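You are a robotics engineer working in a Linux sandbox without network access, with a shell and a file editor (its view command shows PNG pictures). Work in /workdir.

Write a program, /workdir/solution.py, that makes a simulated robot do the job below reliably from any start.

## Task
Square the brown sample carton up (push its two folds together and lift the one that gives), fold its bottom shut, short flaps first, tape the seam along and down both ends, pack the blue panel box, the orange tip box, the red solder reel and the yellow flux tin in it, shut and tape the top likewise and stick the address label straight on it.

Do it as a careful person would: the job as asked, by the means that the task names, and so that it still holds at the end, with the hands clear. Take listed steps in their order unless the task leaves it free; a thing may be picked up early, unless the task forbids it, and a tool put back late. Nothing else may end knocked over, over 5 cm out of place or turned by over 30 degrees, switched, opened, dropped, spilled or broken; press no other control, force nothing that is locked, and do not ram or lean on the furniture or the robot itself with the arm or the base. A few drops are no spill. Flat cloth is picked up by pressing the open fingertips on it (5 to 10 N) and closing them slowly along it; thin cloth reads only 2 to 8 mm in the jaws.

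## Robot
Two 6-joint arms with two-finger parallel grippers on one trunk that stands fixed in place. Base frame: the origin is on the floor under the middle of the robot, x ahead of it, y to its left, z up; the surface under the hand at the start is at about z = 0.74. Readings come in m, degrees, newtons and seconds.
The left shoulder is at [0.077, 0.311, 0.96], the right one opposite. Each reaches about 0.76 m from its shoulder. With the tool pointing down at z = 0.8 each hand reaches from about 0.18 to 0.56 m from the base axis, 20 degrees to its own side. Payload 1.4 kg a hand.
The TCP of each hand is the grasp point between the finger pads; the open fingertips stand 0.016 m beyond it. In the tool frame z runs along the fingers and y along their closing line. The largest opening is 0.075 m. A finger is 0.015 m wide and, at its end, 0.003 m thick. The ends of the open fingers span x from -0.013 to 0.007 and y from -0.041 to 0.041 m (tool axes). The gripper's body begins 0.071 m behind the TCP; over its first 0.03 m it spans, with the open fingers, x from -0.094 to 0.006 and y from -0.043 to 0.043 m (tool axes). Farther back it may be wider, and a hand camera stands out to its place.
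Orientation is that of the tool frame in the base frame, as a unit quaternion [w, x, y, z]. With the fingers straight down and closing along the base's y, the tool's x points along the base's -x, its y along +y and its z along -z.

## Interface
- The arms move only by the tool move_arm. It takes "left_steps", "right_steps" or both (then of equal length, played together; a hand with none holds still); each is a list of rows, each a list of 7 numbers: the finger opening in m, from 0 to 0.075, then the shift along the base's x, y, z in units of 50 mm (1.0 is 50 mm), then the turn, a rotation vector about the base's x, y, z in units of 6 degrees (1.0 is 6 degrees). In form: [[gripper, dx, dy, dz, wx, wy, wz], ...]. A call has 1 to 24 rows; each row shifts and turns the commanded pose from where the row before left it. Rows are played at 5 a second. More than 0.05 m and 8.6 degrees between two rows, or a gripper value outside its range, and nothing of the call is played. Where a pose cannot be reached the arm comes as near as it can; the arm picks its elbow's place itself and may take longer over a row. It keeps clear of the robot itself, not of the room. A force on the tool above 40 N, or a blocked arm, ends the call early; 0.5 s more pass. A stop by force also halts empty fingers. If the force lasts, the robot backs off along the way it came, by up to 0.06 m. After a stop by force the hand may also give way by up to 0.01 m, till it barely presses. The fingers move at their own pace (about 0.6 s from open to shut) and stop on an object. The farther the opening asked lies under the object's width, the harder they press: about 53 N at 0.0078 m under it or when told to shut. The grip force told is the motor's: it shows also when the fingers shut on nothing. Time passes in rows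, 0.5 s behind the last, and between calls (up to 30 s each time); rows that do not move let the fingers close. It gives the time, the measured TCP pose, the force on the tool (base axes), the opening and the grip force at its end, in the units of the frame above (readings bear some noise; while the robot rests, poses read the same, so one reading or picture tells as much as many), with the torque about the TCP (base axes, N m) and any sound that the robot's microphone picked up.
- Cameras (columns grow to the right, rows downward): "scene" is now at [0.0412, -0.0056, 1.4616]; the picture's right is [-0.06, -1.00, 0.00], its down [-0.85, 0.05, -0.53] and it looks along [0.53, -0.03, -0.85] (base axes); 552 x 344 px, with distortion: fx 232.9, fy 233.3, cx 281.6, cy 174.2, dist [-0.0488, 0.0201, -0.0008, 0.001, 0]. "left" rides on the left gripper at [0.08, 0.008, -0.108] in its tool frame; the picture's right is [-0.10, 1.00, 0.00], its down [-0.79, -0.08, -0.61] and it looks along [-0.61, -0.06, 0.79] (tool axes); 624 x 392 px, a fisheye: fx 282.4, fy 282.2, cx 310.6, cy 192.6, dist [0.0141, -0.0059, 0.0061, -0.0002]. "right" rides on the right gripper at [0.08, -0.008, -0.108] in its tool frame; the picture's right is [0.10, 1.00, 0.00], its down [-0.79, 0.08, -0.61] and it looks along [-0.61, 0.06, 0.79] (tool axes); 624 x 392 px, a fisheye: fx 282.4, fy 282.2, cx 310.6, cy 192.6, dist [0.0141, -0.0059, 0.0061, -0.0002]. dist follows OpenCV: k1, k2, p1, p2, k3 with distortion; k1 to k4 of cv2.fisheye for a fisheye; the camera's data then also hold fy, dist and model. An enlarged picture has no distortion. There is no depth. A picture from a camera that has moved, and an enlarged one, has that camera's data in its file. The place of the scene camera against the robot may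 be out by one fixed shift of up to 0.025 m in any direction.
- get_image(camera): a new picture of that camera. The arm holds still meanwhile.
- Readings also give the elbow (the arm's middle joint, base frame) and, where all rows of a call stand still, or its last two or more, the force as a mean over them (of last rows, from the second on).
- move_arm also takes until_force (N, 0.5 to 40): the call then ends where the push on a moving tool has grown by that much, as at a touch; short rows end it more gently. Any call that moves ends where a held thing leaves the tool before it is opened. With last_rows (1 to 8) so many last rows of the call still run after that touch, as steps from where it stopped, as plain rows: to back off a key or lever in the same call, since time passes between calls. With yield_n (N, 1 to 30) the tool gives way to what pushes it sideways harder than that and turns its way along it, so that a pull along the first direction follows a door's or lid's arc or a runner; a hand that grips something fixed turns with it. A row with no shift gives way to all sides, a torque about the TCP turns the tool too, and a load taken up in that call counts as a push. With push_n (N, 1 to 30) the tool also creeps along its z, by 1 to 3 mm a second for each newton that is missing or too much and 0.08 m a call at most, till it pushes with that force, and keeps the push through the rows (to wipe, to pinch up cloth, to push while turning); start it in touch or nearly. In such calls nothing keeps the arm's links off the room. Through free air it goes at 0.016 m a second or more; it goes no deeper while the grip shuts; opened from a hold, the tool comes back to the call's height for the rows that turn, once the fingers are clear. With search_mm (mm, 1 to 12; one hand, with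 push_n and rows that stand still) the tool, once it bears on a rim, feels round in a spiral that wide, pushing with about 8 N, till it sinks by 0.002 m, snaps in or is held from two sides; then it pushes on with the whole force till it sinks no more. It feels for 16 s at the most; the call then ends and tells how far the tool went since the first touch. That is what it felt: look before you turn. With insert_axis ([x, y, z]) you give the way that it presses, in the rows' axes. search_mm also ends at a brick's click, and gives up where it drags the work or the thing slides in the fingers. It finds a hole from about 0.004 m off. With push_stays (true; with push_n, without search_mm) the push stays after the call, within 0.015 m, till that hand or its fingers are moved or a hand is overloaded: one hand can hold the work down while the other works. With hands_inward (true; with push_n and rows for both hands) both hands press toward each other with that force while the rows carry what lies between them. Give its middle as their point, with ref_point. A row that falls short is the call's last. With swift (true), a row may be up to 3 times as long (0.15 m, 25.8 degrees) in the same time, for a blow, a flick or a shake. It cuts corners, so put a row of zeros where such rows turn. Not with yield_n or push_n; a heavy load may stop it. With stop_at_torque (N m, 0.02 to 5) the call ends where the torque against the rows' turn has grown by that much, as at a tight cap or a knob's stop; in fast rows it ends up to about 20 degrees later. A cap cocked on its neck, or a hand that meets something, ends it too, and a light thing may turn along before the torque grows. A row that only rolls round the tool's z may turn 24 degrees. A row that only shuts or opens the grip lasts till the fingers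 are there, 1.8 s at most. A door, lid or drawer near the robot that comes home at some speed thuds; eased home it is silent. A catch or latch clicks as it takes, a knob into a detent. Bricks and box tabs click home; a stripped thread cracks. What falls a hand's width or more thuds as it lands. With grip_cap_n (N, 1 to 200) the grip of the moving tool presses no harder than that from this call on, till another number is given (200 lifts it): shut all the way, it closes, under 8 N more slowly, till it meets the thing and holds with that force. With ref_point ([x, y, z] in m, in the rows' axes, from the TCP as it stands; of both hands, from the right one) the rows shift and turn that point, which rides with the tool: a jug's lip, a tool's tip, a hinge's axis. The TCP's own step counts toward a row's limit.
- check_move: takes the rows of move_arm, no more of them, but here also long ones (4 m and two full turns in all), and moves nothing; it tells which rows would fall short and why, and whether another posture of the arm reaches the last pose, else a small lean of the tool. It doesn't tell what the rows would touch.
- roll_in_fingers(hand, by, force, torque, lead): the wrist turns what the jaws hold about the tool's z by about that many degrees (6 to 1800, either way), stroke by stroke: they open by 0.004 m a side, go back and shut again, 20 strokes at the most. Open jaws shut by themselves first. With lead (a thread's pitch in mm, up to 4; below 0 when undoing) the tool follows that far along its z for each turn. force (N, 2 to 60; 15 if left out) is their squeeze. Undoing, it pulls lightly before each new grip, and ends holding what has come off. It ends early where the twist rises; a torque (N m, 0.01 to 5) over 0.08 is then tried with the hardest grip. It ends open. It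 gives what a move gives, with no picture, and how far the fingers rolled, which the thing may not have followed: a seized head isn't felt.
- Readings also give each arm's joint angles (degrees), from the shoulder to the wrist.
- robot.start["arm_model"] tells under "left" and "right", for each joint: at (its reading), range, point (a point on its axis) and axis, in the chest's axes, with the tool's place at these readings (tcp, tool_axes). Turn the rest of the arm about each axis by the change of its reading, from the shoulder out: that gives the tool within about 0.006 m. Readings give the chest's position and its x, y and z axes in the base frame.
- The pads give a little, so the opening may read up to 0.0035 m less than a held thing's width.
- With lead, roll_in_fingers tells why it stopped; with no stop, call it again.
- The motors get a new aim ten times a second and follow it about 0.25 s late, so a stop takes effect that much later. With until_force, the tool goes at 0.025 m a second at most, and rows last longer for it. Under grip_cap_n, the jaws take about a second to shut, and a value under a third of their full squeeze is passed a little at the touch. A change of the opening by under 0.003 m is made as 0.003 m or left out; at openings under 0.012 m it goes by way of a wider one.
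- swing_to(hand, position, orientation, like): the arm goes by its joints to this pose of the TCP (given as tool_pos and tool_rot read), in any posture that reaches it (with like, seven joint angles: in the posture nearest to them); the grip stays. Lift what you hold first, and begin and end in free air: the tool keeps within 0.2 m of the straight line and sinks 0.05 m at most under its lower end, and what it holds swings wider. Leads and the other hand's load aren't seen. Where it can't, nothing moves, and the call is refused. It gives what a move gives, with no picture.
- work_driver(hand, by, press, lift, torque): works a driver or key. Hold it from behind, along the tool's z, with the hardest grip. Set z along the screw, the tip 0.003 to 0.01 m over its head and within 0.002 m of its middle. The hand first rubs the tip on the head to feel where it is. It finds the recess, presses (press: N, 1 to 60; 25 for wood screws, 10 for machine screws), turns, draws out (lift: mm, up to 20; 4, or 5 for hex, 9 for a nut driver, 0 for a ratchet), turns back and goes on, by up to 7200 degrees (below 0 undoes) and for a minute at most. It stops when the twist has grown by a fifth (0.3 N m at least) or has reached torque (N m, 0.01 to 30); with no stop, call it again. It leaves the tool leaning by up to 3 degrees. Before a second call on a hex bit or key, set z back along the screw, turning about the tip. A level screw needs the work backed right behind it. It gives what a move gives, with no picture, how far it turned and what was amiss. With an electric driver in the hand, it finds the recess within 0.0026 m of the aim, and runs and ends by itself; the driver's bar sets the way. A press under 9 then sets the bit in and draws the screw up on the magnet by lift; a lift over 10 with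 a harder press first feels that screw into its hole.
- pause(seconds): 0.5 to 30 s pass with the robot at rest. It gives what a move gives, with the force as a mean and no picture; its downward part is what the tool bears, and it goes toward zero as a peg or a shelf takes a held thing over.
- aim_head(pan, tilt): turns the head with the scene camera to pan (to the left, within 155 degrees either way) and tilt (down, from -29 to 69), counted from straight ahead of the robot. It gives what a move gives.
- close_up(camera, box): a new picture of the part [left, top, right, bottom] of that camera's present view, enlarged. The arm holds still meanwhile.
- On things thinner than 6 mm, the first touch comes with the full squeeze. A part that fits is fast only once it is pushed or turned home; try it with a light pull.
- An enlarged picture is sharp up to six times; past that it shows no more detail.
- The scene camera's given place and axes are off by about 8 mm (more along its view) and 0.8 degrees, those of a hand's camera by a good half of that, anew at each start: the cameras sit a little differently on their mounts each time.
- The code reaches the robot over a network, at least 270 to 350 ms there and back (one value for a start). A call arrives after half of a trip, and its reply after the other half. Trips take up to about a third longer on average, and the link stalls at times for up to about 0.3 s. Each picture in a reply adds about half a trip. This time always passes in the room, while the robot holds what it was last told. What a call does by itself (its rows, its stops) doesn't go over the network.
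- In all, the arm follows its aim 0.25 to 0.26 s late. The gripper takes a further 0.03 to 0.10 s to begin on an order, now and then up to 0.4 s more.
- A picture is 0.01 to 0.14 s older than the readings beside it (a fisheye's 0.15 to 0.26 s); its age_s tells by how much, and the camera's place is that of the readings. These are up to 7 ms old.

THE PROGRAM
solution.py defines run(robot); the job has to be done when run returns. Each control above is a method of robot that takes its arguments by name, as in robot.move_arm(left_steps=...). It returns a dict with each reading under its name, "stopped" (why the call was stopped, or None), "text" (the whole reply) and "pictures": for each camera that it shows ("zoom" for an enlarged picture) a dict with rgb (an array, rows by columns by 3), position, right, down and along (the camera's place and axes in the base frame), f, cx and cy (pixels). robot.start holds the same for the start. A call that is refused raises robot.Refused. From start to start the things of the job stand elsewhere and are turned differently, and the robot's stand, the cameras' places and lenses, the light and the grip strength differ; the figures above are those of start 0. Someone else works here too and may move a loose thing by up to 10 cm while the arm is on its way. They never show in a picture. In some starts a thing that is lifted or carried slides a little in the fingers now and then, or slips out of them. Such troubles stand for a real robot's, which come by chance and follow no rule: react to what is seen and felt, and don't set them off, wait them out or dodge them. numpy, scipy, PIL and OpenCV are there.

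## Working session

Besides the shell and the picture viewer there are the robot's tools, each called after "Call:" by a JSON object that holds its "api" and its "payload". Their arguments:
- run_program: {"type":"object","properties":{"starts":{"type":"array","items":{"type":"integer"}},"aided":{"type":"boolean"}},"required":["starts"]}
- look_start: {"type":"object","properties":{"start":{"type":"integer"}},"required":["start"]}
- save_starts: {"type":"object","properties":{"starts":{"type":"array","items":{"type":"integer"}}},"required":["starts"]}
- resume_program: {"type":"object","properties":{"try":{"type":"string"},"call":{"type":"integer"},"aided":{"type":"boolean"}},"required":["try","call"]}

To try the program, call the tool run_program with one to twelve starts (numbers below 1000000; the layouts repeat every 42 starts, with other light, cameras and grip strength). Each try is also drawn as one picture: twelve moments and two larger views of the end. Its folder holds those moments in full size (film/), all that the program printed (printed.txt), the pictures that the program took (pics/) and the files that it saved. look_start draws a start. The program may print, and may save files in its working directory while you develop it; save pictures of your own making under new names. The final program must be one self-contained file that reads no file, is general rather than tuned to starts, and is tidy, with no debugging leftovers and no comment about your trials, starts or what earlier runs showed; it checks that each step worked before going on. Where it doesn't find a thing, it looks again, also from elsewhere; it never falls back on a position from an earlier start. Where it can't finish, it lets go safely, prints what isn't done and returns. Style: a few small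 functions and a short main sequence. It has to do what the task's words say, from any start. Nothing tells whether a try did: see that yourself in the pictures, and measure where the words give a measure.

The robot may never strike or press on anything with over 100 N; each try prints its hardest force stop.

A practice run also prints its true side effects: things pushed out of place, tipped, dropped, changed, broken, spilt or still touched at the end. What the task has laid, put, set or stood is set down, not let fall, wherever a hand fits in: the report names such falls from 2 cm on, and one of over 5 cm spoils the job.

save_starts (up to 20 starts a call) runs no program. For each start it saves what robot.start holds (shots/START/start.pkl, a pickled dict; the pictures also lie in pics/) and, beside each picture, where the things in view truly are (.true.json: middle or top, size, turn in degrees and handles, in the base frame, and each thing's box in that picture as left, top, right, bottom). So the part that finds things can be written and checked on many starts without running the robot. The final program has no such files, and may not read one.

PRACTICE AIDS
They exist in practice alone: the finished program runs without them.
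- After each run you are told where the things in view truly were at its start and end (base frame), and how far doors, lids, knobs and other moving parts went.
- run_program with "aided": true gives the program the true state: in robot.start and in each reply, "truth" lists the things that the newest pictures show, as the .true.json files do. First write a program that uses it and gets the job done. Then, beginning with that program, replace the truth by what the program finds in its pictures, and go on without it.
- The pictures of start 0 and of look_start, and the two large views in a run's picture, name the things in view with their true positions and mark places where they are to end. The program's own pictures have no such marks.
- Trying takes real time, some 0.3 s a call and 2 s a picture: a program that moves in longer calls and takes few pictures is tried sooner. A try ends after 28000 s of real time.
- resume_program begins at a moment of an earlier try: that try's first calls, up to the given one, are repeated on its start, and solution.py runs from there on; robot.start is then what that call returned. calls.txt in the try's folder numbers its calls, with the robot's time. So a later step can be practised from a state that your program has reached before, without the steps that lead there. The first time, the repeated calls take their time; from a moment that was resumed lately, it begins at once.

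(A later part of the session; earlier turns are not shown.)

Call:
{"api": "run_program", "payload": {"starts": [100,101,102,103,104,105,106,107,108,109,110,111], "aided": false}}

```text
start 100: the program ran to its end; ended at 2031 s after 1028 calls; force stops 0; side effects: none; picture: runs/148_start100/film.png
truly, at the start (base frame, m): blue panel box middle [0.519, 0.406, 0.759], turned 112.0 degrees; brown sample carton inside top [0.368, 0.097, 0.818], turned -96.0 degrees; orange tip box middle [0.492, -0.497, 0.752], turned -71.0 degrees; red solder reel middle [0.402, 0.451, 0.756], turned 134.0 degrees; yellow flux tin middle [0.322, -0.463, 0.755], turned -26.0 degrees; address label middle [0.281, 0.327, 0.815], turned -92.0 degrees; label feeder middle [0.314, 0.326, 0.777], turned -92.0 degrees; brown sample carton left bottom flap middle [0.331, 0.136, 0.748], turned to 0.0 degrees (shut 90.0, open 0.0); brown sample carton left wall middle [0.413, 0.127, 0.748], turned to 2.0 degrees (shut 90.0, open 0.0); brown sample carton front bottom flap middle [0.324, 0.102, 0.742], turned to 0.0 degrees (shut 90.0, open 0.0); red tape gun middle [0.369, -0.256, 0.769], turned 10.0 degrees; brown sample carton left top flap middle [0.495, 0.118, 0.748], turned to 0.0 degrees (shut 90.0, open 0.0); brown sample carton front top flap middle [0.495, 0.083, 0.742], turned to 0.0 degrees (shut 90.0, open 0.0); brown sample carton back bottom flap middle [0.307, -0.047, 0.751], turned to 0.0 degrees (shut 90.0, open 0.0); brown sample carton back wall middle [0.393, -0.057, 0.751], turned to 178.0 degrees (shut 90.0, open 0.0); brown sample carton right bottom flap middle [0.307, -0.082, 0.744], turned to -0.0 degrees (shut 90.0, open 0.0)
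truly, at the end (base frame, m): brown sample carton middle [0.434, 0.044, 0.79], turned -40.0 degrees; blue panel box middle [0.347, -0.039, 0.765], turned 133.0 degrees; brown sample carton inside top [0.385, -0.014, 0.748], turned -40.0 degrees; orange tip box middle [0.436, -0.017, 0.759], turned -38.0 degrees; red solder reel middle [0.335, 0.05, 0.763], turned -114.0 degrees; yellow flux tin middle [0.422, -0.082, 0.762], turned -85.0 degrees; address label middle [0.369, -0.049, 0.84], turned -128.0 degrees; label feeder middle [0.303, 0.328, 0.777], turned -91.0 degrees; red tape gun middle [0.362, -0.257, 0.769], turned 11.0 degrees; brown sample carton back wall middle [0.335, -0.073, 0.79], turned to 90.2 degrees (shut 90.0, open 0.0); brown sample carton back top flap middle [0.36, -0.044, 0.838], turned to 90.0 degrees (shut 90.0, open 0.0); brown sample carton left wall middle [0.299, 0.058, 0.79], turned to 89.8 degrees (shut 90.0, open 0.0); brown sample carton left top flap middle [0.328, 0.033, 0.834], turned to 89.7 degrees (shut 90.0, open 0.0); brown sample carton right top flap middle [0.441, -0.062, 0.834], turned to 89.7 degrees (shut 90.0, open 0.0); brown sample carton right wall middle [0.47, -0.087, 0.79], turned to 89.8 degrees (shut 90.0, open 0.0)
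truly, parts that move: brown sample carton left bottom flap turns from 90 (shut) to 0 (open) degrees: 0 at the start, 0 to 145.4 on the way, 89.7 at the end; brown sample carton left wall turns from 90 (shut) to 0 (open) degrees: 2 at the start, 2 to 135 on the way, 89.8 at the end; brown sample carton front bottom flap turns from 90 (shut) to 0 (open) degrees: 0 at the start, 0 to 90.3 on the way, 89.9 at the end; brown sample carton left top flap turns from 90 (shut) to 0 (open) degrees: 0 at the start, -79.5 to 129.2 on the way, 89.7 at the end; brown sample carton front top flap turns from 90 (shut) to 0 (open) degrees: 0 at the start, -1 to 90.3 on the way, 90 at the end; brown sample carton back bottom flap turns from 90 (shut) to 0 (open) degrees: 0 at the start, -3.7 to 90.3 on the way, 89.9 at the end; brown sample carton back wall turns from 90 (shut) to 0 (open) degrees: 178 at the start, 45 to 178 on the way, 90.2 at the end; brown sample carton right bottom flap turns from 90 (shut) to 0 (open) degrees: -0 at the start, -0 to 143.1 on the way, 89.7 at the end
Done: calibrate the camera.
Done: find all things.
Done: make room.
Done: square the carton up.
Done: stand it bottom up.
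Done: fold the short bottom flaps.
Done: fold the long bottom flaps.
Done: tape the bottom.
Done: turn the carton over.
Done: pack it.
Done: fold the short top flaps.
Done: fold the long top flaps.
Done: tape the top.
Done: stick the label on.
Done: put the tape gun back.
Done: push the label feeder back.
The carton is packed, taped and labelled.

start 101: the program ran to its end; ended at 1892 s after 971 calls; force stops 0; side effects: none; picture: runs/148_start101/film.png
truly, at the start (base frame, m): brown sample carton middle [0.46, 0.1, 0.742], turned -90.0 degrees; blue panel box middle [0.488, 0.469, 0.759], turned -106.0 degrees; brown sample carton inside top [0.418, 0.1, 0.818], turned -90.0 degrees; orange tip box middle [0.564, -0.442, 0.752], turned -84.0 degrees; red solder reel middle [0.628, 0.465, 0.756], turned 35.0 degrees; yellow flux tin middle [0.458, -0.399, 0.755], turned -18.0 degrees; address label middle [0.398, 0.335, 0.815], turned -90.0 degrees; red tape gun middle [0.469, -0.256, 0.769], turned 10.0 degrees; label feeder middle [0.431, 0.335, 0.777], turned -90.0 degrees; brown sample carton right bottom flap middle [0.378, -0.085, 0.744], turned to -0.0 degrees (shut 90.0, open 0.0); brown sample carton right wall middle [0.46, -0.085, 0.744], turned to 2.0 degrees (shut 90.0, open 0.0); brown sample carton back bottom flap middle [0.374, -0.05, 0.751], turned to 0.0 degrees (shut 90.0, open 0.0)
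truly, at the end (base frame, m): brown sample carton middle [0.433, 0.042, 0.79], turned -40.0 degrees; blue panel box middle [0.355, -0.032, 0.765], turned -39.0 degrees; brown sample carton inside top [0.384, -0.018, 0.748], turned -40.0 degrees; orange tip box middle [0.435, -0.022, 0.759], turned -37.0 degrees; red solder reel middle [0.344, 0.048, 0.763], turned -178.0 degrees; yellow flux tin middle [0.42, -0.084, 0.762], turned -61.0 degrees; address label middle [0.367, -0.049, 0.84], turned -130.0 degrees; label feeder middle [0.431, 0.335, 0.777], turned -90.0 degrees; red tape gun middle [0.459, -0.257, 0.769], turned 12.0 degrees; brown sample carton back wall middle [0.336, -0.078, 0.79], turned to 90.6 degrees (shut 90.0, open 0.0); brown sample carton back top flap middle [0.36, -0.048, 0.838], turned to 90.0 degrees (shut 90.0, open 0.0); brown sample carton left wall middle [0.298, 0.053, 0.79], turned to 89.4 degrees (shut 90.0, open 0.0); brown sample carton left top flap middle [0.328, 0.029, 0.834], turned to 89.7 degrees (shut 90.0, open 0.0); brown sample carton right top flap middle [0.441, -0.065, 0.834], turned to 89.7 degrees (shut 90.0, open 0.0); brown sample carton right wall middle [0.471, -0.089, 0.79], turned to 89.4 degrees (shut 90.0, open 0.0)
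truly, parts that move: brown sample carton right bottom flap turns from 90 (shut) to 0 (open) degrees: -0 at the start, -0 to 148.4 on the way, 89.7 at the end; brown sample carton right wall turns from 90 (shut) to 0 (open) degrees: 2 at the start, 2 to 135 on the way, 89.4 at the end; brown sample carton back bottom flap turns from 90 (shut) to 0 (open) degrees: 0 at the start, -3.9 to 90.3 on the way, 90 at the end; brown sample carton left bottom flap turns from 90 (shut) to 0 (open) degrees: 0 at the start, 0 to 143.8 on the way, 89.7 at the end; brown sample carton front bottom flap turns from 90 (shut) to 0 (open) degrees: 0 at the start, 0 to 90.3 on the way, 90 at the end; brown sample carton left wall turns from 90 (shut) to 0 (open) degrees: 2 at the start, 2 to 135 on the way, 89.4 at the end; brown sample carton back wall turns from 90 (shut) to 0 (open) degrees: 178 at the start, 45 to 178 on the way, 90.6 at the end; brown sample carton back top flap turns from 90 (shut) to 0 (open) degrees: 0 at the start, -1.2 to 90.3 on the way, 90 at the end
Done: calibrate the camera.
Done: find all things.
Done: make room.
Done: square the carton up.
Done: stand it bottom up.
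Done: fold the short bottom flaps.
Done: fold the long bottom flaps.
Done: tape the bottom.
Done: turn the carton over.
Done: pack it.
Done: fold the short top flaps.
Done: fold the long top flaps.
Done: tape the top.
Done: stick the label on.
Done: put the tape gun back.
Done: push the label feeder back.
The carton is packed, taped and labelled.

start 102: the program ran to its end; ended at 2053 s after 1073 calls; force stops 0; side effects: none; picture: runs/148_start102/film.png
truly, at the start (base frame, m): brown sample carton middle [0.401, -0.009, 0.742], turned -87.0 degrees; blue panel box middle [0.543, 0.184, 0.759], turned 28.0 degrees; brown sample carton inside top [0.359, -0.011, 0.818], turned -87.0 degrees; orange tip box middle [0.501, -0.525, 0.752], turned 115.0 degrees; red solder reel middle [0.604, -0.025, 0.756], turned -89.0 degrees; yellow flux tin middle [0.377, -0.518, 0.755], turned -30.0 degrees; address label middle [0.348, 0.242, 0.815], turned -98.0 degrees; label feeder middle [0.38, 0.237, 0.777], turned -98.0 degrees; red tape gun middle [0.419, -0.356, 0.769], turned 10.0 degrees; brown sample carton right bottom flap middle [0.329, -0.198, 0.744], turned to -0.0 degrees (shut 90.0, open 0.0); brown sample carton right wall middle [0.412, -0.194, 0.744], turned to 2.0 degrees (shut 90.0, open 0.0); brown sample carton back bottom flap middle [0.323, -0.163, 0.751], turned to 0.0 degrees (shut 90.0, open 0.0)
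truly, at the end (base frame, m): brown sample carton middle [0.435, 0.041, 0.791], turned -35.0 degrees; blue panel box middle [0.358, -0.037, 0.765], turned 135.0 degrees; brown sample carton inside top [0.391, -0.021, 0.748], turned -35.0 degrees; orange tip box middle [0.44, -0.025, 0.76], turned 144.0 degrees; red solder reel middle [0.344, 0.043, 0.764], turned 84.0 degrees; yellow flux tin middle [0.423, -0.079, 0.762], turned -33.0 degrees; address label middle [0.38, -0.057, 0.843], turned -126.0 degrees; red tape gun middle [0.418, -0.36, 0.769], turned 11.0 degrees; label feeder middle [0.38, 0.237, 0.777], turned -98.0 degrees; brown sample carton back wall middle [0.349, -0.086, 0.79], turned to 90.9 degrees (shut 90.0, open 0.0); brown sample carton back top flap middle [0.371, -0.055, 0.841], turned to 86.2 degrees (shut 90.0, open 0.0); brown sample carton right top flap middle [0.452, -0.065, 0.835], turned to 89.5 degrees (shut 90.0, open 0.0); brown sample carton left wall middle [0.3, 0.041, 0.791], turned to 89.1 degrees (shut 90.0, open 0.0); brown sample carton left top flap middle [0.332, 0.02, 0.835], turned to 89.5 degrees (shut 90.0, open 0.0); brown sample carton right wall middle [0.484, -0.086, 0.791], turned to 89.1 degrees (shut 90.0, open 0.0); brown sample carton back bottom flap middle [0.371, -0.054, 0.742], turned to 89.5 degrees (shut 90.0, open 0.0)
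truly, parts that move: brown sample carton right bottom flap turns from 90 (shut) to 0 (open) degrees: -0 at the start, -0 to 156.8 on the way, 89.7 at the end; brown sample carton right wall turns from 90 (shut) to 0 (open) degrees: 2 at the start, 2 to 135 on the way, 89.1 at the end; brown sample carton back bottom flap turns from 90 (shut) to 0 (open) degrees: 0 at the start, -6.4 to 90.5 on the way, 89.5 at the end; brown sample carton back wall turns from 90 (shut) to 0 (open) degrees: 178 at the start, 45 to 178 on the way, 90.9 at the end; brown sample carton back top flap turns from 90 (shut) to 0 (open) degrees: 0 at the start, -10.2 to 90.3 on the way, 86.2 at the end; brown sample carton front top flap turns from 90 (shut) to 0 (open) degrees: 0 at the start, -1.2 to 90.3 on the way, 86.2 at the end; brown sample carton left top flap turns from 90 (shut) to 0 (open) degrees: 0 at the start, -75.9 to 129.3 on the way, 89.5 at the end; brown sample carton left wall turns from 90 (shut) to 0 (open) degrees: 2 at the start, 2 to 135 on the way, 89.1 at the end
Done: calibrate the camera.
Done: find all things.
Done: make room.
Done: square the carton up.
Done: stand it bottom up.
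Done: fold the short bottom flaps.
Done: fold the long bottom flaps.
Done: tape the bottom.
Done: turn the carton over.
Done: pack it.
Done: fold the short top flaps.
Done: fold the long top flaps.
Done: tape the top.
Done: stick the label on.
Done: put the tape gun back.
Done: push the label feeder back.
The carton is packed, taped and labelled.

start 103: the program ran to its end; ended at 1843 s after 988 calls; force stops 1, the hardest at 42 N; side effects: none; picture: runs/148_start103/film.png
truly, at the start (base frame, m): brown sample carton middle [0.315, 0.086, 0.742], turned -87.0 degrees; blue panel box middle [0.452, 0.382, 0.759], turned -2.0 degrees; brown sample carton inside top [0.273, 0.083, 0.818], turned -87.0 degrees; orange tip box middle [0.612, -0.425, 0.752], turned -87.0 degrees; red solder reel middle [0.562, 0.427, 0.756], turned -39.0 degrees; yellow flux tin middle [0.624, -0.252, 0.755], turned 19.0 degrees; address label middle [0.296, 0.338, 0.815], turned -98.0 degrees; label feeder middle [0.329, 0.334, 0.777], turned -98.0 degrees; brown sample carton left wall middle [0.313, 0.121, 0.748], turned to 2.0 degrees (shut 90.0, open 0.0); brown sample carton left top flap middle [0.395, 0.126, 0.748], turned to 0.0 degrees (shut 90.0, open 0.0); brown sample carton left bottom flap middle [0.231, 0.116, 0.748], turned to 0.0 degrees (shut 90.0, open 0.0); red tape gun middle [0.369, -0.256, 0.769], turned 10.0 degrees; brown sample carton front top flap middle [0.401, 0.091, 0.742], turned to 0.0 degrees (shut 90.0, open 0.0); brown sample carton front bottom flap middle [0.229, 0.081, 0.742], turned to 0.0 degrees (shut 90.0, open 0.0); brown sample carton back wall middle [0.324, -0.064, 0.751], turned to 178.0 degrees (shut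 90.0, open 0.0); brown sample carton back top flap middle [0.41, -0.058, 0.751], turned to 0.0 degrees (shut 90.0, open 0.0)
truly, at the end (base frame, m): brown sample carton middle [0.317, -0.071, 0.79], turned 88.0 degrees; blue panel box middle [0.424, -0.076, 0.764], turned -89.0 degrees; brown sample carton inside top [0.394, -0.074, 0.748], turned 88.0 degrees; red solder reel middle [0.379, -0.147, 0.763], turned -169.0 degrees; yellow flux tin middle [0.423, -0.011, 0.762], turned 103.0 degrees; address label middle [0.296, 0.338, 0.815], turned -98.0 degrees; red tape gun middle [0.23, -0.505, 0.769], turned 38.0 degrees; label feeder middle [0.329, 0.334, 0.777], turned -98.0 degrees; brown sample carton left top flap middle [0.39, -0.17, 0.87], turned to 21.1 degrees (shut 90.0, open 0.0); brown sample carton left wall middle [0.39, -0.184, 0.79], turned to 88.4 degrees (shut 90.0, open 0.0); brown sample carton front top flap middle [0.317, -0.072, 0.876], turned to 0.6 degrees (shut 90.0, open 0.0); brown sample carton left bottom flap middle [0.391, -0.146, 0.745], turned to 89.7 degrees (shut 90.0, open 0.0); brown sample carton right top flap middle [0.397, 0.038, 0.872], turned to 2.7 degrees (shut 90.0, open 0.0); brown sample carton back top flap middle [0.47, -0.072, 0.876], turned to 0.8 degrees (shut 90.0, open 0.0); brown sample carton right wall middle [0.397, 0.04, 0.79], turned to 88.4 degrees (shut 90.0, open 0.0); brown sample carton front bottom flap middle [0.355, -0.073, 0.742], turned to 90.0 degrees (shut 90.0, open 0.0)
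truly, parts that move: brown sample carton left wall turns from 90 (shut) to 0 (open) degrees: 2 at the start, 2 to 134.8 on the way, 88.4 at the end; brown sample carton left top flap turns from 90 (shut) to 0 (open) degrees: 0 at the start, -33.4 to 56.2 on the way, 21.1 at the end; brown sample carton left bottom flap turns from 90 (shut) to 0 (open) degrees: 0 at the start, 0 to 164 on the way, 89.7 at the end; brown sample carton front top flap turns from 90 (shut) to 0 (open) degrees: 0 at the start, -5.2 to 1.9 on the way, 0.6 at the end; brown sample carton front bottom flap turns from 90 (shut) to 0 (open) degrees: 0 at the start, -2 to 90.8 on the way, 90 at the end; brown sample carton back wall turns from 90 (shut) to 0 (open) degrees: 178 at the start, 45.2 to 178 on the way, 91.6 at the end; brown sample carton back top flap turns from 90 (shut) to 0 (open) degrees: 0 at the start, -3.4 to 7.3 on the way, 0.8 at the end; brown sample carton right bottom flap turns from 90 (shut) to 0 (open) degrees: -0 at the start, -0 to 140.1 on the way, 89.7 at the end
Done: calibrate the camera.
Done: find all things.
Done: make room.
Done: square the carton up.
Done: stand it bottom up.
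Done: fold the short bottom flaps.
Done: fold the long bottom flaps.
Done: tape the bottom.
Done: turn the carton over.
Done: pack it.
Stopped because the flaps do not fold. Not done: fold the short top flaps, fold the long top flaps, tape the top, stick the label on, put the tape gun back, push the label feeder back.

start 104: the program ran to its end; ended at 1192 s after 618 calls; force stops 0; side effects: none; picture: runs/148_start104/film.png
truly, at the start (base frame, m): brown sample carton middle [0.405, 0.098, 0.742], turned -59.0 degrees; blue panel box middle [0.554, 0.306, 0.759], turned -171.0 degrees; brown sample carton inside top [0.369, 0.076, 0.818], turned -59.0 degrees; orange tip box middle [0.636, -0.157, 0.752], turned -66.0 degrees; red solder reel middle [0.451, 0.5, 0.756], turned 95.0 degrees; yellow flux tin middle [0.757, -0.253, 0.755], turned 17.0 degrees; address label middle [0.309, 0.368, 0.815], turned -112.0 degrees; label feeder middle [0.34, 0.356, 0.777], turned -112.0 degrees; brown sample carton left wall middle [0.387, 0.128, 0.748], turned to 2.0 degrees (shut 90.0, open 0.0); red tape gun middle [0.419, -0.256, 0.769], turned 10.0 degrees; brown sample carton left bottom flap middle [0.317, 0.085, 0.748], turned to 0.0 degrees (shut 90.0, open 0.0); brown sample carton left top flap middle [0.458, 0.17, 0.748], turned to 0.0 degrees (shut 90.0, open 0.0); brown sample carton front bottom flap middle [0.331, 0.053, 0.742], turned to 0.0 degrees (shut 90.0, open 0.0); brown sample carton front top flap middle [0.479, 0.142, 0.742], turned to 0.0 degrees (shut 90.0, open 0.0); brown sample carton right bottom flap middle [0.43, -0.103, 0.744], turned to -0.0 degrees (shut 90.0, open 0.0); brown sample carton back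 wall middle [0.483, -0.031, 0.751], turned to 178.0 degrees (shut 90.0, open 0.0)
truly, at the end (base frame, m): brown sample carton middle [0.319, -0.094, 0.79], turned 83.0 degrees; blue panel box middle [0.406, -0.088, 0.765], turned 86.0 degrees; brown sample carton inside top [0.395, -0.103, 0.748], turned 83.0 degrees; orange tip box middle [0.614, -0.299, 0.752], turned -83.0 degrees; red solder reel middle [0.359, -0.152, 0.763], turned -3.0 degrees; yellow flux tin middle [0.757, -0.253, 0.755], turned 17.0 degrees; address label middle [0.309, 0.368, 0.815], turned -112.0 degrees; red tape gun middle [0.312, -0.464, 0.769], turned 43.0 degrees; brown sample carton left top flap middle [0.382, -0.218, 0.872], turned to -8.1 degrees (shut 90.0, open 0.0); brown sample carton left wall middle [0.382, -0.213, 0.79], turned to 88.9 degrees (shut 90.0, open 0.0); label feeder middle [0.34, 0.356, 0.777], turned -112.0 degrees; brown sample carton front top flap middle [0.319, -0.094, 0.876], turned to 0.6 degrees (shut 90.0, open 0.0); brown sample carton left bottom flap middle [0.386, -0.175, 0.745], turned to 89.7 degrees (shut 90.0, open 0.0); brown sample carton back top flap middle [0.472, -0.109, 0.876], turned to -0.6 degrees (shut 90.0, open 0.0); brown sample carton front bottom flap middle [0.357, -0.098, 0.742], turned to 90.0 degrees (shut 90.0, open 0.0); brown sample carton back wall middle [0.472, -0.109, 0.79], turned to 91.1 degrees (shut 90.0, open 0.0)
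truly, parts that move: brown sample carton left wall turns from 90 (shut) to 0 (open) degrees: 2 at the start, 2 to 135 on the way, 88.9 at the end; brown sample carton left bottom flap turns from 90 (shut) to 0 (open) degrees: 0 at the start, 0 to 149.9 on the way, 89.7 at the end; brown sample carton left top flap turns from 90 (shut) to 0 (open) degrees: 0 at the start, -22.4 to 0 on the way, -8.1 at the end; brown sample carton front bottom flap turns from 90 (shut) to 0 (open) degrees: 0 at the start, -10.7 to 90.4 on the way, 90 at the end; brown sample carton front top flap turns from 90 (shut) to 0 (open) degrees: 0 at the start, -1.2 to 1 on the way, 0.6 at the end; brown sample carton right bottom flap turns from 90 (shut) to 0 (open) degrees: -0 at the start, -0.2 to 162.1 on the way, 89.7 at the end; brown sample carton back wall turns from 90 (shut) to 0 (open) degrees: 178 at the start, 45 to 178 on the way, 91.1 at the end; brown sample carton back bottom flap turns from 90 (shut) to 0 (open) degrees: 0 at the start, -7.6 to 90.5 on the way, 90 at the end
Done: calibrate the camera.
Done: find all things.
Done: make room.
Done: square the carton up.
Done: stand it bottom up.
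Done: fold the short bottom flaps.
Done: fold the long bottom flaps.
Done: tape the bottom.
Done: turn the carton over.
Stopped because the left arm was stopped on its way. Not done: pack it, fold the short top flaps, fold the long top flaps, tape the top, stick the label on, put the tape gun back, push the label feeder back.

start 105: the program ran to its end; ended at 2085 s after 1047 calls; force stops 0; side effects: none; picture: runs/148_start105/film.png
truly, at the start (base frame, m): blue panel box middle [0.639, -0.083, 0.759], turned 0.0 degrees; brown sample carton inside top [0.418, 0.0, 0.818], turned -90.0 degrees; orange tip box middle [0.607, -0.548, 0.752], turned -37.0 degrees; red solder reel middle [0.639, 0.355, 0.756], turned -171.0 degrees; yellow flux tin middle [0.676, -0.259, 0.755], turned -65.0 degrees; address label middle [0.398, 0.235, 0.815], turned -90.0 degrees; brown sample carton left bottom flap middle [0.378, 0.035, 0.748], turned to 0.0 degrees (shut 90.0, open 0.0); brown sample carton front bottom flap middle [0.374, 0.0, 0.742], turned to 0.0 degrees (shut 90.0, open 0.0); brown sample carton left wall middle [0.46, 0.035, 0.748], turned to 2.0 degrees (shut 90.0, open 0.0); label feeder middle [0.431, 0.235, 0.777], turned -90.0 degrees; red tape gun middle [0.469, -0.356, 0.769], turned 10.0 degrees; brown sample carton back bottom flap middle [0.374, -0.15, 0.751], turned to 0.0 degrees (shut 90.0, open 0.0); brown sample carton left top flap middle [0.542, 0.035, 0.748], turned to 0.0 degrees (shut 90.0, open 0.0); brown sample carton right bottom flap middle [0.377, -0.185, 0.744], turned to -0.0 degrees (shut 90.0, open 0.0); brown sample carton back wall middle [0.46, -0.15, 0.751], turned to 178.0 degrees (shut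 90.0, open 0.0); brown sample carton front top flap middle [0.546, 0.0, 0.742], turned to 0.0 degrees (shut 90.0, open 0.0)
truly, at the end (base frame, m): brown sample carton middle [0.437, 0.043, 0.79], turned -35.0 degrees; blue panel box middle [0.36, -0.046, 0.765], turned 154.0 degrees; brown sample carton inside top [0.393, -0.02, 0.748], turned -35.0 degrees; orange tip box middle [0.445, -0.018, 0.759], turned -37.0 degrees; red solder reel middle [0.352, 0.05, 0.763], turned -33.0 degrees; yellow flux tin middle [0.428, -0.077, 0.762], turned -115.0 degrees; address label middle [0.379, -0.053, 0.84], turned -125.0 degrees; label feeder middle [0.431, 0.235, 0.777], turned -90.0 degrees; red tape gun middle [0.467, -0.353, 0.769], turned 9.0 degrees; brown sample carton back wall middle [0.35, -0.084, 0.79], turned to 90.7 degrees (shut 90.0, open 0.0); brown sample carton back top flap middle [0.372, -0.052, 0.838], turned to 90.0 degrees (shut 90.0, open 0.0); brown sample carton left wall middle [0.302, 0.044, 0.79], turned to 89.3 degrees (shut 90.0, open 0.0); brown sample carton left top flap middle [0.333, 0.022, 0.834], turned to 89.7 degrees (shut 90.0, open 0.0); brown sample carton right top flap middle [0.454, -0.063, 0.834], turned to 89.7 degrees (shut 90.0, open 0.0); brown sample carton right wall middle [0.485, -0.084, 0.79], turned to 89.3 degrees (shut 90.0, open 0.0); brown sample carton back bottom flap middle [0.372, -0.052, 0.742], turned to 90.0 degrees (shut 90.0, open 0.0)
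truly, parts that move: brown sample carton left bottom flap turns from 90 (shut) to 0 (open) degrees: 0 at the start, 0 to 147.6 on the way, 89.7 at the end; brown sample carton front bottom flap turns from 90 (shut) to 0 (open) degrees: 0 at the start, 0 to 90.3 on the way, 90 at the end; brown sample carton left wall turns from 90 (shut) to 0 (open) degrees: 2 at the start, 2 to 135 on the way, 89.3 at the end; brown sample carton back bottom flap turns from 90 (shut) to 0 (open) degrees: 0 at the start, -3.5 to 90.4 on the way, 90 at the end; brown sample carton left top flap turns from 90 (shut) to 0 (open) degrees: 0 at the start, -79.4 to 129.2 on the way, 89.7 at the end; brown sample carton right bottom flap turns from 90 (shut) to 0 (open) degrees: -0 at the start, -0 to 152.6 on the way, 89.7 at the end; brown sample carton back wall turns from 90 (shut) to 0 (open) degrees: 178 at the start, 45 to 178 on the way, 90.7 at the end; brown sample carton front top flap turns from 90 (shut) to 0 (open) degrees: 0 at the start, -1.2 to 90.3 on the way, 89.9 at the end
Done: calibrate the camera.
Done: find all things.
Done: make room.
Done: square the carton up.
Done: stand it bottom up.
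Done: fold the short bottom flaps.
Done: fold the long bottom flaps.
Done: tape the bottom.
Done: turn the carton over.
Done: pack it.
Done: fold the short top flaps.
Done: fold the long top flaps.
Done: tape the top.
Done: stick the label on.
Done: put the tape gun back.
Done: push the label feeder back.
The carton is packed, taped and labelled.

start 106: the program ran to its end; ended at 1896 s after 994 calls; force stops 0; side effects: none; picture: runs/148_start106/film.png
truly, at the start (base frame, m): blue panel box middle [0.552, 0.21, 0.759], turned 64.0 degrees; brown sample carton inside top [0.406, -0.022, 0.818], turned -89.0 degrees; orange tip box middle [0.499, -0.538, 0.752], turned 5.0 degrees; red solder reel middle [0.367, 0.354, 0.756], turned -7.0 degrees; yellow flux tin middle [0.331, -0.549, 0.755], turned -51.0 degrees; address label middle [0.269, 0.211, 0.815], turned -105.0 degrees; label feeder middle [0.301, 0.203, 0.777], turned -105.0 degrees; brown sample carton back bottom flap middle [0.363, -0.172, 0.751], turned to 0.0 degrees (shut 90.0, open 0.0); brown sample carton left bottom flap middle [0.365, 0.013, 0.748], turned to 0.0 degrees (shut 90.0, open 0.0); red tape gun middle [0.369, -0.356, 0.769], turned 10.0 degrees; brown sample carton back wall middle [0.45, -0.171, 0.751], turned to 178.0 degrees (shut 90.0, open 0.0); brown sample carton front bottom flap middle [0.361, -0.023, 0.742], turned to 0.0 degrees (shut 90.0, open 0.0); brown sample carton left wall middle [0.447, 0.014, 0.748], turned to 2.0 degrees (shut 90.0, open 0.0); brown sample carton back top flap middle [0.536, -0.17, 0.751], turned to 0.0 degrees (shut 90.0, open 0.0); brown sample carton left top flap middle [0.53, 0.015, 0.748], turned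 to 0.0 degrees (shut 90.0, open 0.0); brown sample carton front top flap middle [0.534, -0.021, 0.742], turned to 0.0 degrees (shut 90.0, open 0.0)
truly, at the end (base frame, m): brown sample carton middle [0.444, 0.015, 0.79], turned -35.0 degrees; blue panel box middle [0.381, -0.069, 0.764], turned 144.0 degrees; brown sample carton inside top [0.4, -0.048, 0.748], turned -35.0 degrees; orange tip box middle [0.456, -0.048, 0.759], turned -39.0 degrees; red solder reel middle [0.363, 0.006, 0.763], turned 124.0 degrees; yellow flux tin middle [0.44, -0.105, 0.762], turned -74.0 degrees; address label middle [0.389, -0.083, 0.841], turned -126.0 degrees; red tape gun middle [0.386, -0.359, 0.769], turned 9.0 degrees; label feeder middle [0.275, 0.203, 0.777], turned -105.0 degrees; brown sample carton back wall middle [0.356, -0.112, 0.79], turned to 90.3 degrees (shut 90.0, open 0.0); brown sample carton back top flap middle [0.378, -0.08, 0.839], turned to 89.1 degrees (shut 90.0, open 0.0); brown sample carton right top flap middle [0.46, -0.091, 0.834], turned to 89.7 degrees (shut 90.0, open 0.0); brown sample carton right wall middle [0.492, -0.113, 0.79], turned to 89.7 degrees (shut 90.0, open 0.0); brown sample carton back bottom flap middle [0.378, -0.08, 0.742], turned to 90.0 degrees (shut 90.0, open 0.0); brown sample carton left wall middle [0.308, 0.015, 0.79], turned to 89.7 degrees (shut 90.0, open 0.0); brown sample carton left top flap middle [0.339, -0.006, 0.834], turned to 89.7 degrees (shut 90.0, open 0.0)
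truly, parts that move: brown sample carton back bottom flap turns from 90 (shut) to 0 (open) degrees: 0 at the start, -2.4 to 90.4 on the way, 90 at the end; brown sample carton left bottom flap turns from 90 (shut) to 0 (open) degrees: 0 at the start, 0 to 154.4 on the way, 89.7 at the end; brown sample carton back wall turns from 90 (shut) to 0 (open) degrees: 178 at the start, 45 to 178 on the way, 90.3 at the end; brown sample carton front bottom flap turns from 90 (shut) to 0 (open) degrees: 0 at the start, 0 to 90.4 on the way, 90 at the end; brown sample carton left wall turns from 90 (shut) to 0 (open) degrees: 2 at the start, 2 to 135 on the way, 89.7 at the end; brown sample carton back top flap turns from 90 (shut) to 0 (open) degrees: 0 at the start, -1.3 to 90.3 on the way, 89.1 at the end; brown sample carton left top flap turns from 90 (shut) to 0 (open) degrees: 0 at the start, -76.3 to 134.1 on the way, 89.7 at the end; brown sample carton front top flap turns from 90 (shut) to 0 (open) degrees: 0 at the start, -0.2 to 90.3 on the way, 89.9 at the end
Done: calibrate the camera.
Done: find all things.
Done: make room.
Done: square the carton up.
Done: stand it bottom up.
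Done: fold the short bottom flaps.
Done: fold the long bottom flaps.
Done: tape the bottom.
Done: turn the carton over.
Done: pack it.
Done: fold the short top flaps.
Done: fold the long top flaps.
Done: tape the top.
Done: stick the label on.
Done: put the tape gun back.
Done: push the label feeder back.
The carton is packed, taped and labelled.

start 107: the program ran to its end; ended at 730 s after 316 calls; force stops 0; side effects: none; picture: runs/148_start107/film.png
truly, at the start (base frame, m): blue panel box middle [0.686, -0.088, 0.759], turned 115.0 degrees; brown sample carton inside top [0.418, 0.0, 0.818], turned -90.0 degrees; orange tip box middle [0.647, -0.53, 0.752], turned -159.0 degrees; red solder reel middle [0.664, 0.248, 0.756], turned 150.0 degrees; yellow flux tin middle [0.479, -0.566, 0.755], turned 130.0 degrees; address label middle [0.398, 0.235, 0.815], turned -90.0 degrees; brown sample carton left bottom flap middle [0.378, 0.035, 0.748], turned to 0.0 degrees (shut 90.0, open 0.0); brown sample carton back bottom flap middle [0.374, -0.15, 0.751], turned to 0.0 degrees (shut 90.0, open 0.0); brown sample carton front bottom flap middle [0.374, 0.0, 0.742], turned to 0.0 degrees (shut 90.0, open 0.0); brown sample carton left wall middle [0.46, 0.035, 0.748], turned to 2.0 degrees (shut 90.0, open 0.0); brown sample carton back wall middle [0.46, -0.15, 0.751], turned to 178.0 degrees (shut 90.0, open 0.0); label feeder middle [0.431, 0.235, 0.777], turned -90.0 degrees; red tape gun middle [0.469, -0.356, 0.769], turned 10.0 degrees; brown sample carton left top flap middle [0.542, 0.035, 0.748], turned to 0.0 degrees (shut 90.0, open 0.0); brown sample carton back top flap middle [0.546, -0.15, 0.751], turned to 0.0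 degrees (shut 90.0, open 0.0); brown sample carton front top flap middle [0.546, 0.0, 0.742], turned to 0.0 degrees (shut 90.0, open 0.0)
truly, at the end (base frame, m): blue panel box middle [0.708, 0.048, 0.759], turned 62.0 degrees; brown sample carton inside top [0.396, -0.01, 0.818], turned -83.0 degrees; orange tip box middle [0.647, -0.53, 0.752], turned -159.0 degrees; red solder reel middle [0.664, 0.248, 0.756], turned 150.0 degrees; yellow flux tin middle [0.479, -0.566, 0.755], turned 130.0 degrees; address label middle [0.398, 0.235, 0.815], turned -90.0 degrees; red tape gun middle [0.325, -0.544, 0.769], turned 58.0 degrees; label feeder middle [0.431, 0.235, 0.777], turned -90.0 degrees; brown sample carton back bottom flap middle [0.37, -0.164, 0.751], turned to 0.0 degrees (shut 90.0, open 0.0); brown sample carton back wall middle [0.455, -0.154, 0.751], turned to 178.0 degrees (shut 90.0, open 0.0)
truly, parts that move: brown sample carton left bottom flap turns from 90 (shut) to 0 (open) degrees: 0 at the start, 0 to 0 on the way, 0 at the end; brown sample carton back bottom flap turns from 90 (shut) to 0 (open) degrees: 0 at the start, 0 to 0 on the way, 0 at the end; brown sample carton front bottom flap turns from 90 (shut) to 0 (open) degrees: 0 at the start, 0 to 0 on the way, 0 at the end; brown sample carton left wall turns from 90 (shut) to 0 (open) degrees: 2 at the start, 2 to 2 on the way, 2 at the end; brown sample carton back wall turns from 90 (shut) to 0 (open) degrees: 178 at the start, 178 to 178 on the way, 178 at the end; brown sample carton left top flap turns from 90 (shut) to 0 (open) degrees: 0 at the start, 0 to 0.4 on the way, 0.4 at the end; brown sample carton back top flap turns from 90 (shut) to 0 (open) degrees: 0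 at the start, 0 to 0 on the way, 0 at the end; brown sample carton front top flap turns from 90 (shut) to 0 (open) degrees: 0 at the start, 0 to 0 on the way, -0 at the end
Done: calibrate the camera.
Done: find all things.
Stopped because the blue panel box cannot be gripped. Not done: make room, square the carton up, stand it bottom up, fold the short bottom flaps, fold the long bottom flaps, tape the bottom, turn the carton over, pack it, fold the short top flaps, fold the long top flaps, tape the top, stick the label on, put the tape gun back, push the label feeder back.

start 108: the program ran to its end; ended at 1200 s after 614 calls; force stops 0; side effects: none; picture: runs/148_start108/film.png
truly, at the start (base frame, m): brown sample carton middle [0.307, 0.098, 0.742], turned -82.0 degrees; blue panel box middle [0.533, 0.3, 0.759], turned 174.0 degrees; brown sample carton inside top [0.265, 0.092, 0.818], turned -82.0 degrees; orange tip box middle [0.259, -0.423, 0.752], turned 12.0 degrees; red solder reel middle [0.437, 0.327, 0.756], turned 95.0 degrees; yellow flux tin middle [0.602, -0.414, 0.755], turned 30.0 degrees; address label middle [0.289, 0.346, 0.815], turned -99.0 degrees; brown sample carton back bottom flap middle [0.242, -0.062, 0.751], turned to 0.0 degrees (shut 90.0, open 0.0); brown sample carton back wall middle [0.328, -0.05, 0.751], turned to 178.0 degrees (shut 90.0, open 0.0); brown sample carton back top flap middle [0.413, -0.038, 0.751], turned to 0.0 degrees (shut 90.0, open 0.0); brown sample carton front bottom flap middle [0.221, 0.086, 0.742], turned to 0.0 degrees (shut 90.0, open 0.0); label feeder middle [0.321, 0.341, 0.777], turned -99.0 degrees; brown sample carton left bottom flap middle [0.22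, 0.121, 0.748], turned to 0.0 degrees (shut 90.0, open 0.0); brown sample carton left wall middle [0.302, 0.133, 0.748], turned to 2.0 degrees (shut 90.0, open 0.0); brown sample carton front top flap middle [0.392, 0.11, 0.742], turned to 0.0 degrees (shut 90.0, open 0.0); red tape gun middle [0.369, -0.256, 0.769], turned 10.0 degrees
truly, at the end (base frame, m): brown sample carton middle [0.296, -0.037, 0.792], turned 89.0 degrees; blue panel box middle [0.392, -0.052, 0.765], turned 92.0 degrees; brown sample carton inside top [0.372, -0.038, 0.749], turned 89.0 degrees; orange tip box middle [0.273, -0.476, 0.752], turned 9.0 degrees; red solder reel middle [0.344, -0.117, 0.765], turned 0.0 degrees; yellow flux tin middle [0.399, 0.034, 0.763], turned 157.0 degrees; address label middle [0.289, 0.346, 0.815], turned -99.0 degrees; label feeder middle [0.321, 0.341, 0.777], turned -99.0 degrees; red tape gun middle [0.406, -0.469, 0.769], turned 73.0 degrees; brown sample carton left top flap middle [0.373, -0.173, 0.863], turned to -43.2 degrees (shut 90.0, open 0.0); brown sample carton left wall middle [0.371, -0.147, 0.791], turned to 87.4 degrees (shut 90.0, open 0.0); brown sample carton right top flap middle [0.374, 0.102, 0.863], turned to -42.5 degrees (shut 90.0, open 0.0); brown sample carton front top flap middle [0.297, -0.037, 0.878], turned to -0.3 degrees (shut 90.0, open 0.0); brown sample carton left bottom flap middle [0.37, -0.109, 0.746], turned to 89.7 degrees (shut 90.0, open 0.0); brown sample carton right wall middle [0.375, 0.077, 0.791], turned to 87.4 degrees (shut 90.0, open 0.0); brown sample carton back top flap middle [0.451, -0.033, 0.876], turned to -0.1 degrees (shut 90.0, open 0.0)
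truly, parts that move: brown sample carton back bottom flap turns from 90 (shut) to 0 (open) degrees: 0 at the start, -4.4 to 90.3 on the way, 89.3 at the end; brown sample carton back wall turns from 90 (shut) to 0 (open) degrees: 178 at the start, 45 to 178 on the way, 92.6 at the end; brown sample carton back top flap turns from 90 (shut) to 0 (open) degrees: 0 at the start, -1.2 to 1.6 on the way, -0.1 at the end; brown sample carton front bottom flap turns from 90 (shut) to 0 (open) degrees: 0 at the start, 0 to 90.3 on the way, 89.3 at the end; brown sample carton left bottom flap turns from 90 (shut) to 0 (open) degrees: 0 at the start, 0 to 141.6 on the way, 89.7 at the end; brown sample carton left wall turns from 90 (shut) to 0 (open) degrees: 2 at the start, 2 to 135 on the way, 87.4 at the end; brown sample carton front top flap turns from 90 (shut) to 0 (open) degrees: 0 at the start, -1 to 1.4 on the way, -0.3 at the end; brown sample carton left top flap turns from 90 (shut) to 0 (open) degrees: 0 at the start, -77.1 to 1.4 on the way, -43.2 at the end
Done: calibrate the camera.
Done: find all things.
Done: make room.
Done: square the carton up.
Done: stand it bottom up.
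Done: fold the short bottom flaps.
Done: fold the long bottom flaps.
Done: tape the bottom.
Done: turn the carton over.
Stopped because the orange tip box cannot be gripped. Not done: pack it, fold the short top flaps, fold the long top flaps, tape the top, stick the label on, put the tape gun back, push the label feeder back.

start 109: the program ran to its end; ended at 1377 s after 665 calls; force stops 4, the hardest at 40 N; side effects: so panels was dropped, not set down; so solder was dropped, not set down; picture: runs/148_start109/film.png
truly, at the start (base frame, m): blue panel box middle [0.676, -0.099, 0.759], turned 72.0 degrees; brown sample carton inside top [0.397, -0.047, 0.818], turned -100.0 degrees; orange tip box middle [0.604, -0.563, 0.752], turned -1.0 degrees; red solder reel middle [0.612, 0.261, 0.756], turned -170.0 degrees; yellow flux tin middle [0.648, -0.21, 0.755], turned -133.0 degrees; address label middle [0.446, 0.196, 0.815], turned -100.0 degrees; brown sample carton left bottom flap middle [0.363, -0.005, 0.748], turned to 0.0 degrees (shut 90.0, open 0.0); label feeder middle [0.478, 0.19, 0.777], turned -100.0 degrees; brown sample carton back bottom flap middle [0.327, -0.186, 0.751], turned to 0.0 degrees (shut 90.0, open 0.0); brown sample carton front bottom flap middle [0.353, -0.039, 0.742], turned to 0.0 degrees (shut 90.0, open 0.0); brown sample carton left wall middle [0.445, -0.02, 0.748], turned to 2.0 degrees (shut 90.0, open 0.0); brown sample carton back wall middle [0.411, -0.202, 0.751], turned to 178.0 degrees (shut 90.0, open 0.0); brown sample carton left top flap middle [0.526, -0.034, 0.748], turned to 0.0 degrees (shut 90.0, open 0.0); brown sample carton back top flap middle [0.496, -0.217,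 0.751], turned to 0.0 degrees (shut 90.0, open 0.0); brown sample carton front top flap middle [0.523, -0.07, 0.742], turned to 0.0 degrees (shut 90.0, open 0.0); red tape gun middle [0.469, -0.406, 0.769], turned 10.0 degrees
truly, at the end (base frame, m): brown sample carton middle [0.304, -0.051, 0.79], turned 91.0 degrees; blue panel box middle [0.432, -0.079, 0.766], turned -87.0 degrees; brown sample carton inside top [0.381, -0.049, 0.748], turned 91.0 degrees; orange tip box middle [0.604, -0.563, 0.752], turned -1.0 degrees; red solder reel middle [0.333, -0.132, 0.763], turned 144.0 degrees; yellow flux tin middle [0.648, -0.21, 0.755], turned -133.0 degrees; address label middle [0.446, 0.196, 0.815], turned -100.0 degrees; brown sample carton left top flap middle [0.383, -0.189, 0.861], turned to -44.7 degrees (shut 90.0, open 0.0); red tape gun middle [0.327, -0.589, 0.769], turned 52.0 degrees; brown sample carton left wall middle [0.383, -0.162, 0.79], turned to 90.8 degrees (shut 90.0, open 0.0); label feeder middle [0.478, 0.19, 0.777], turned -100.0 degrees; brown sample carton front top flap middle [0.304, -0.051, 0.876], turned to -1.2 degrees (shut 90.0, open 0.0); brown sample carton left bottom flap middle [0.383, -0.124, 0.746], turned to 89.8 degrees (shut 90.0, open 0.0); brown sample carton right top flap middle [0.379, 0.088, 0.862], turned to -43.0 degrees (shut 90.0, open 0.0); brown sample carton back top flap middle [0.458, -0.05, 0.876], turned to -0.6 degrees (shut 90.0, open 0.0); brown sample carton front bottom flap middle [0.342, -0.05, 0.742], turned to 90.1 degrees (shut 90.0, open 0.0)
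truly, parts that move: brown sample carton left bottom flap turns from 90 (shut) to 0 (open) degrees: 0 at the start, 0 to 152.6 on the way, 89.8 at the end; brown sample carton back bottom flap turns from 90 (shut) to 0 (open) degrees: 0 at the start, -3.3 to 90.5 on the way, 90.2 at the end; brown sample carton front bottom flap turns from 90 (shut) to 0 (open) degrees: 0 at the start, 0 to 90.5 on the way, 90.1 at the end; brown sample carton left wall turns from 90 (shut) to 0 (open) degrees: 2 at the start, 2 to 135 on the way, 90.8 at the end; brown sample carton back wall turns from 90 (shut) to 0 (open) degrees: 178 at the start, 45 to 178 on the way, 89.2 at the end; brown sample carton left top flap turns from 90 (shut) to 0 (open) degrees: 0 at the start, -78.4 to 0.4 on the way, -44.7 at the end; brown sample carton back top flap turns from 90 (shut) to 0 (open) degrees: 0 at the start, -1.5 to 5.6 on the way, -0.6 at the end; brown sample carton front top flap turns from 90 (shut) to 0 (open) degrees: 0 at the start, -3.8 to 2.8 on the way, -1.2 at the end
Done: calibrate the camera.
Done: find all things.
Done: make room.
Done: square the carton up.
Done: stand it bottom up.
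Done: fold the short bottom flaps.
Done: fold the long bottom flaps.
Done: tape the bottom.
Done: turn the carton over.
Stopped because the left arm was stopped on its way. Not done: pack it, fold the short top flaps, fold the long top flaps, tape the top, stick the label on, put the tape gun back, push the label feeder back.

start 110: the program ran to its end; ended at 1961 s after 1001 calls; force stops 0; side effects: none; picture: runs/148_start110/film.png
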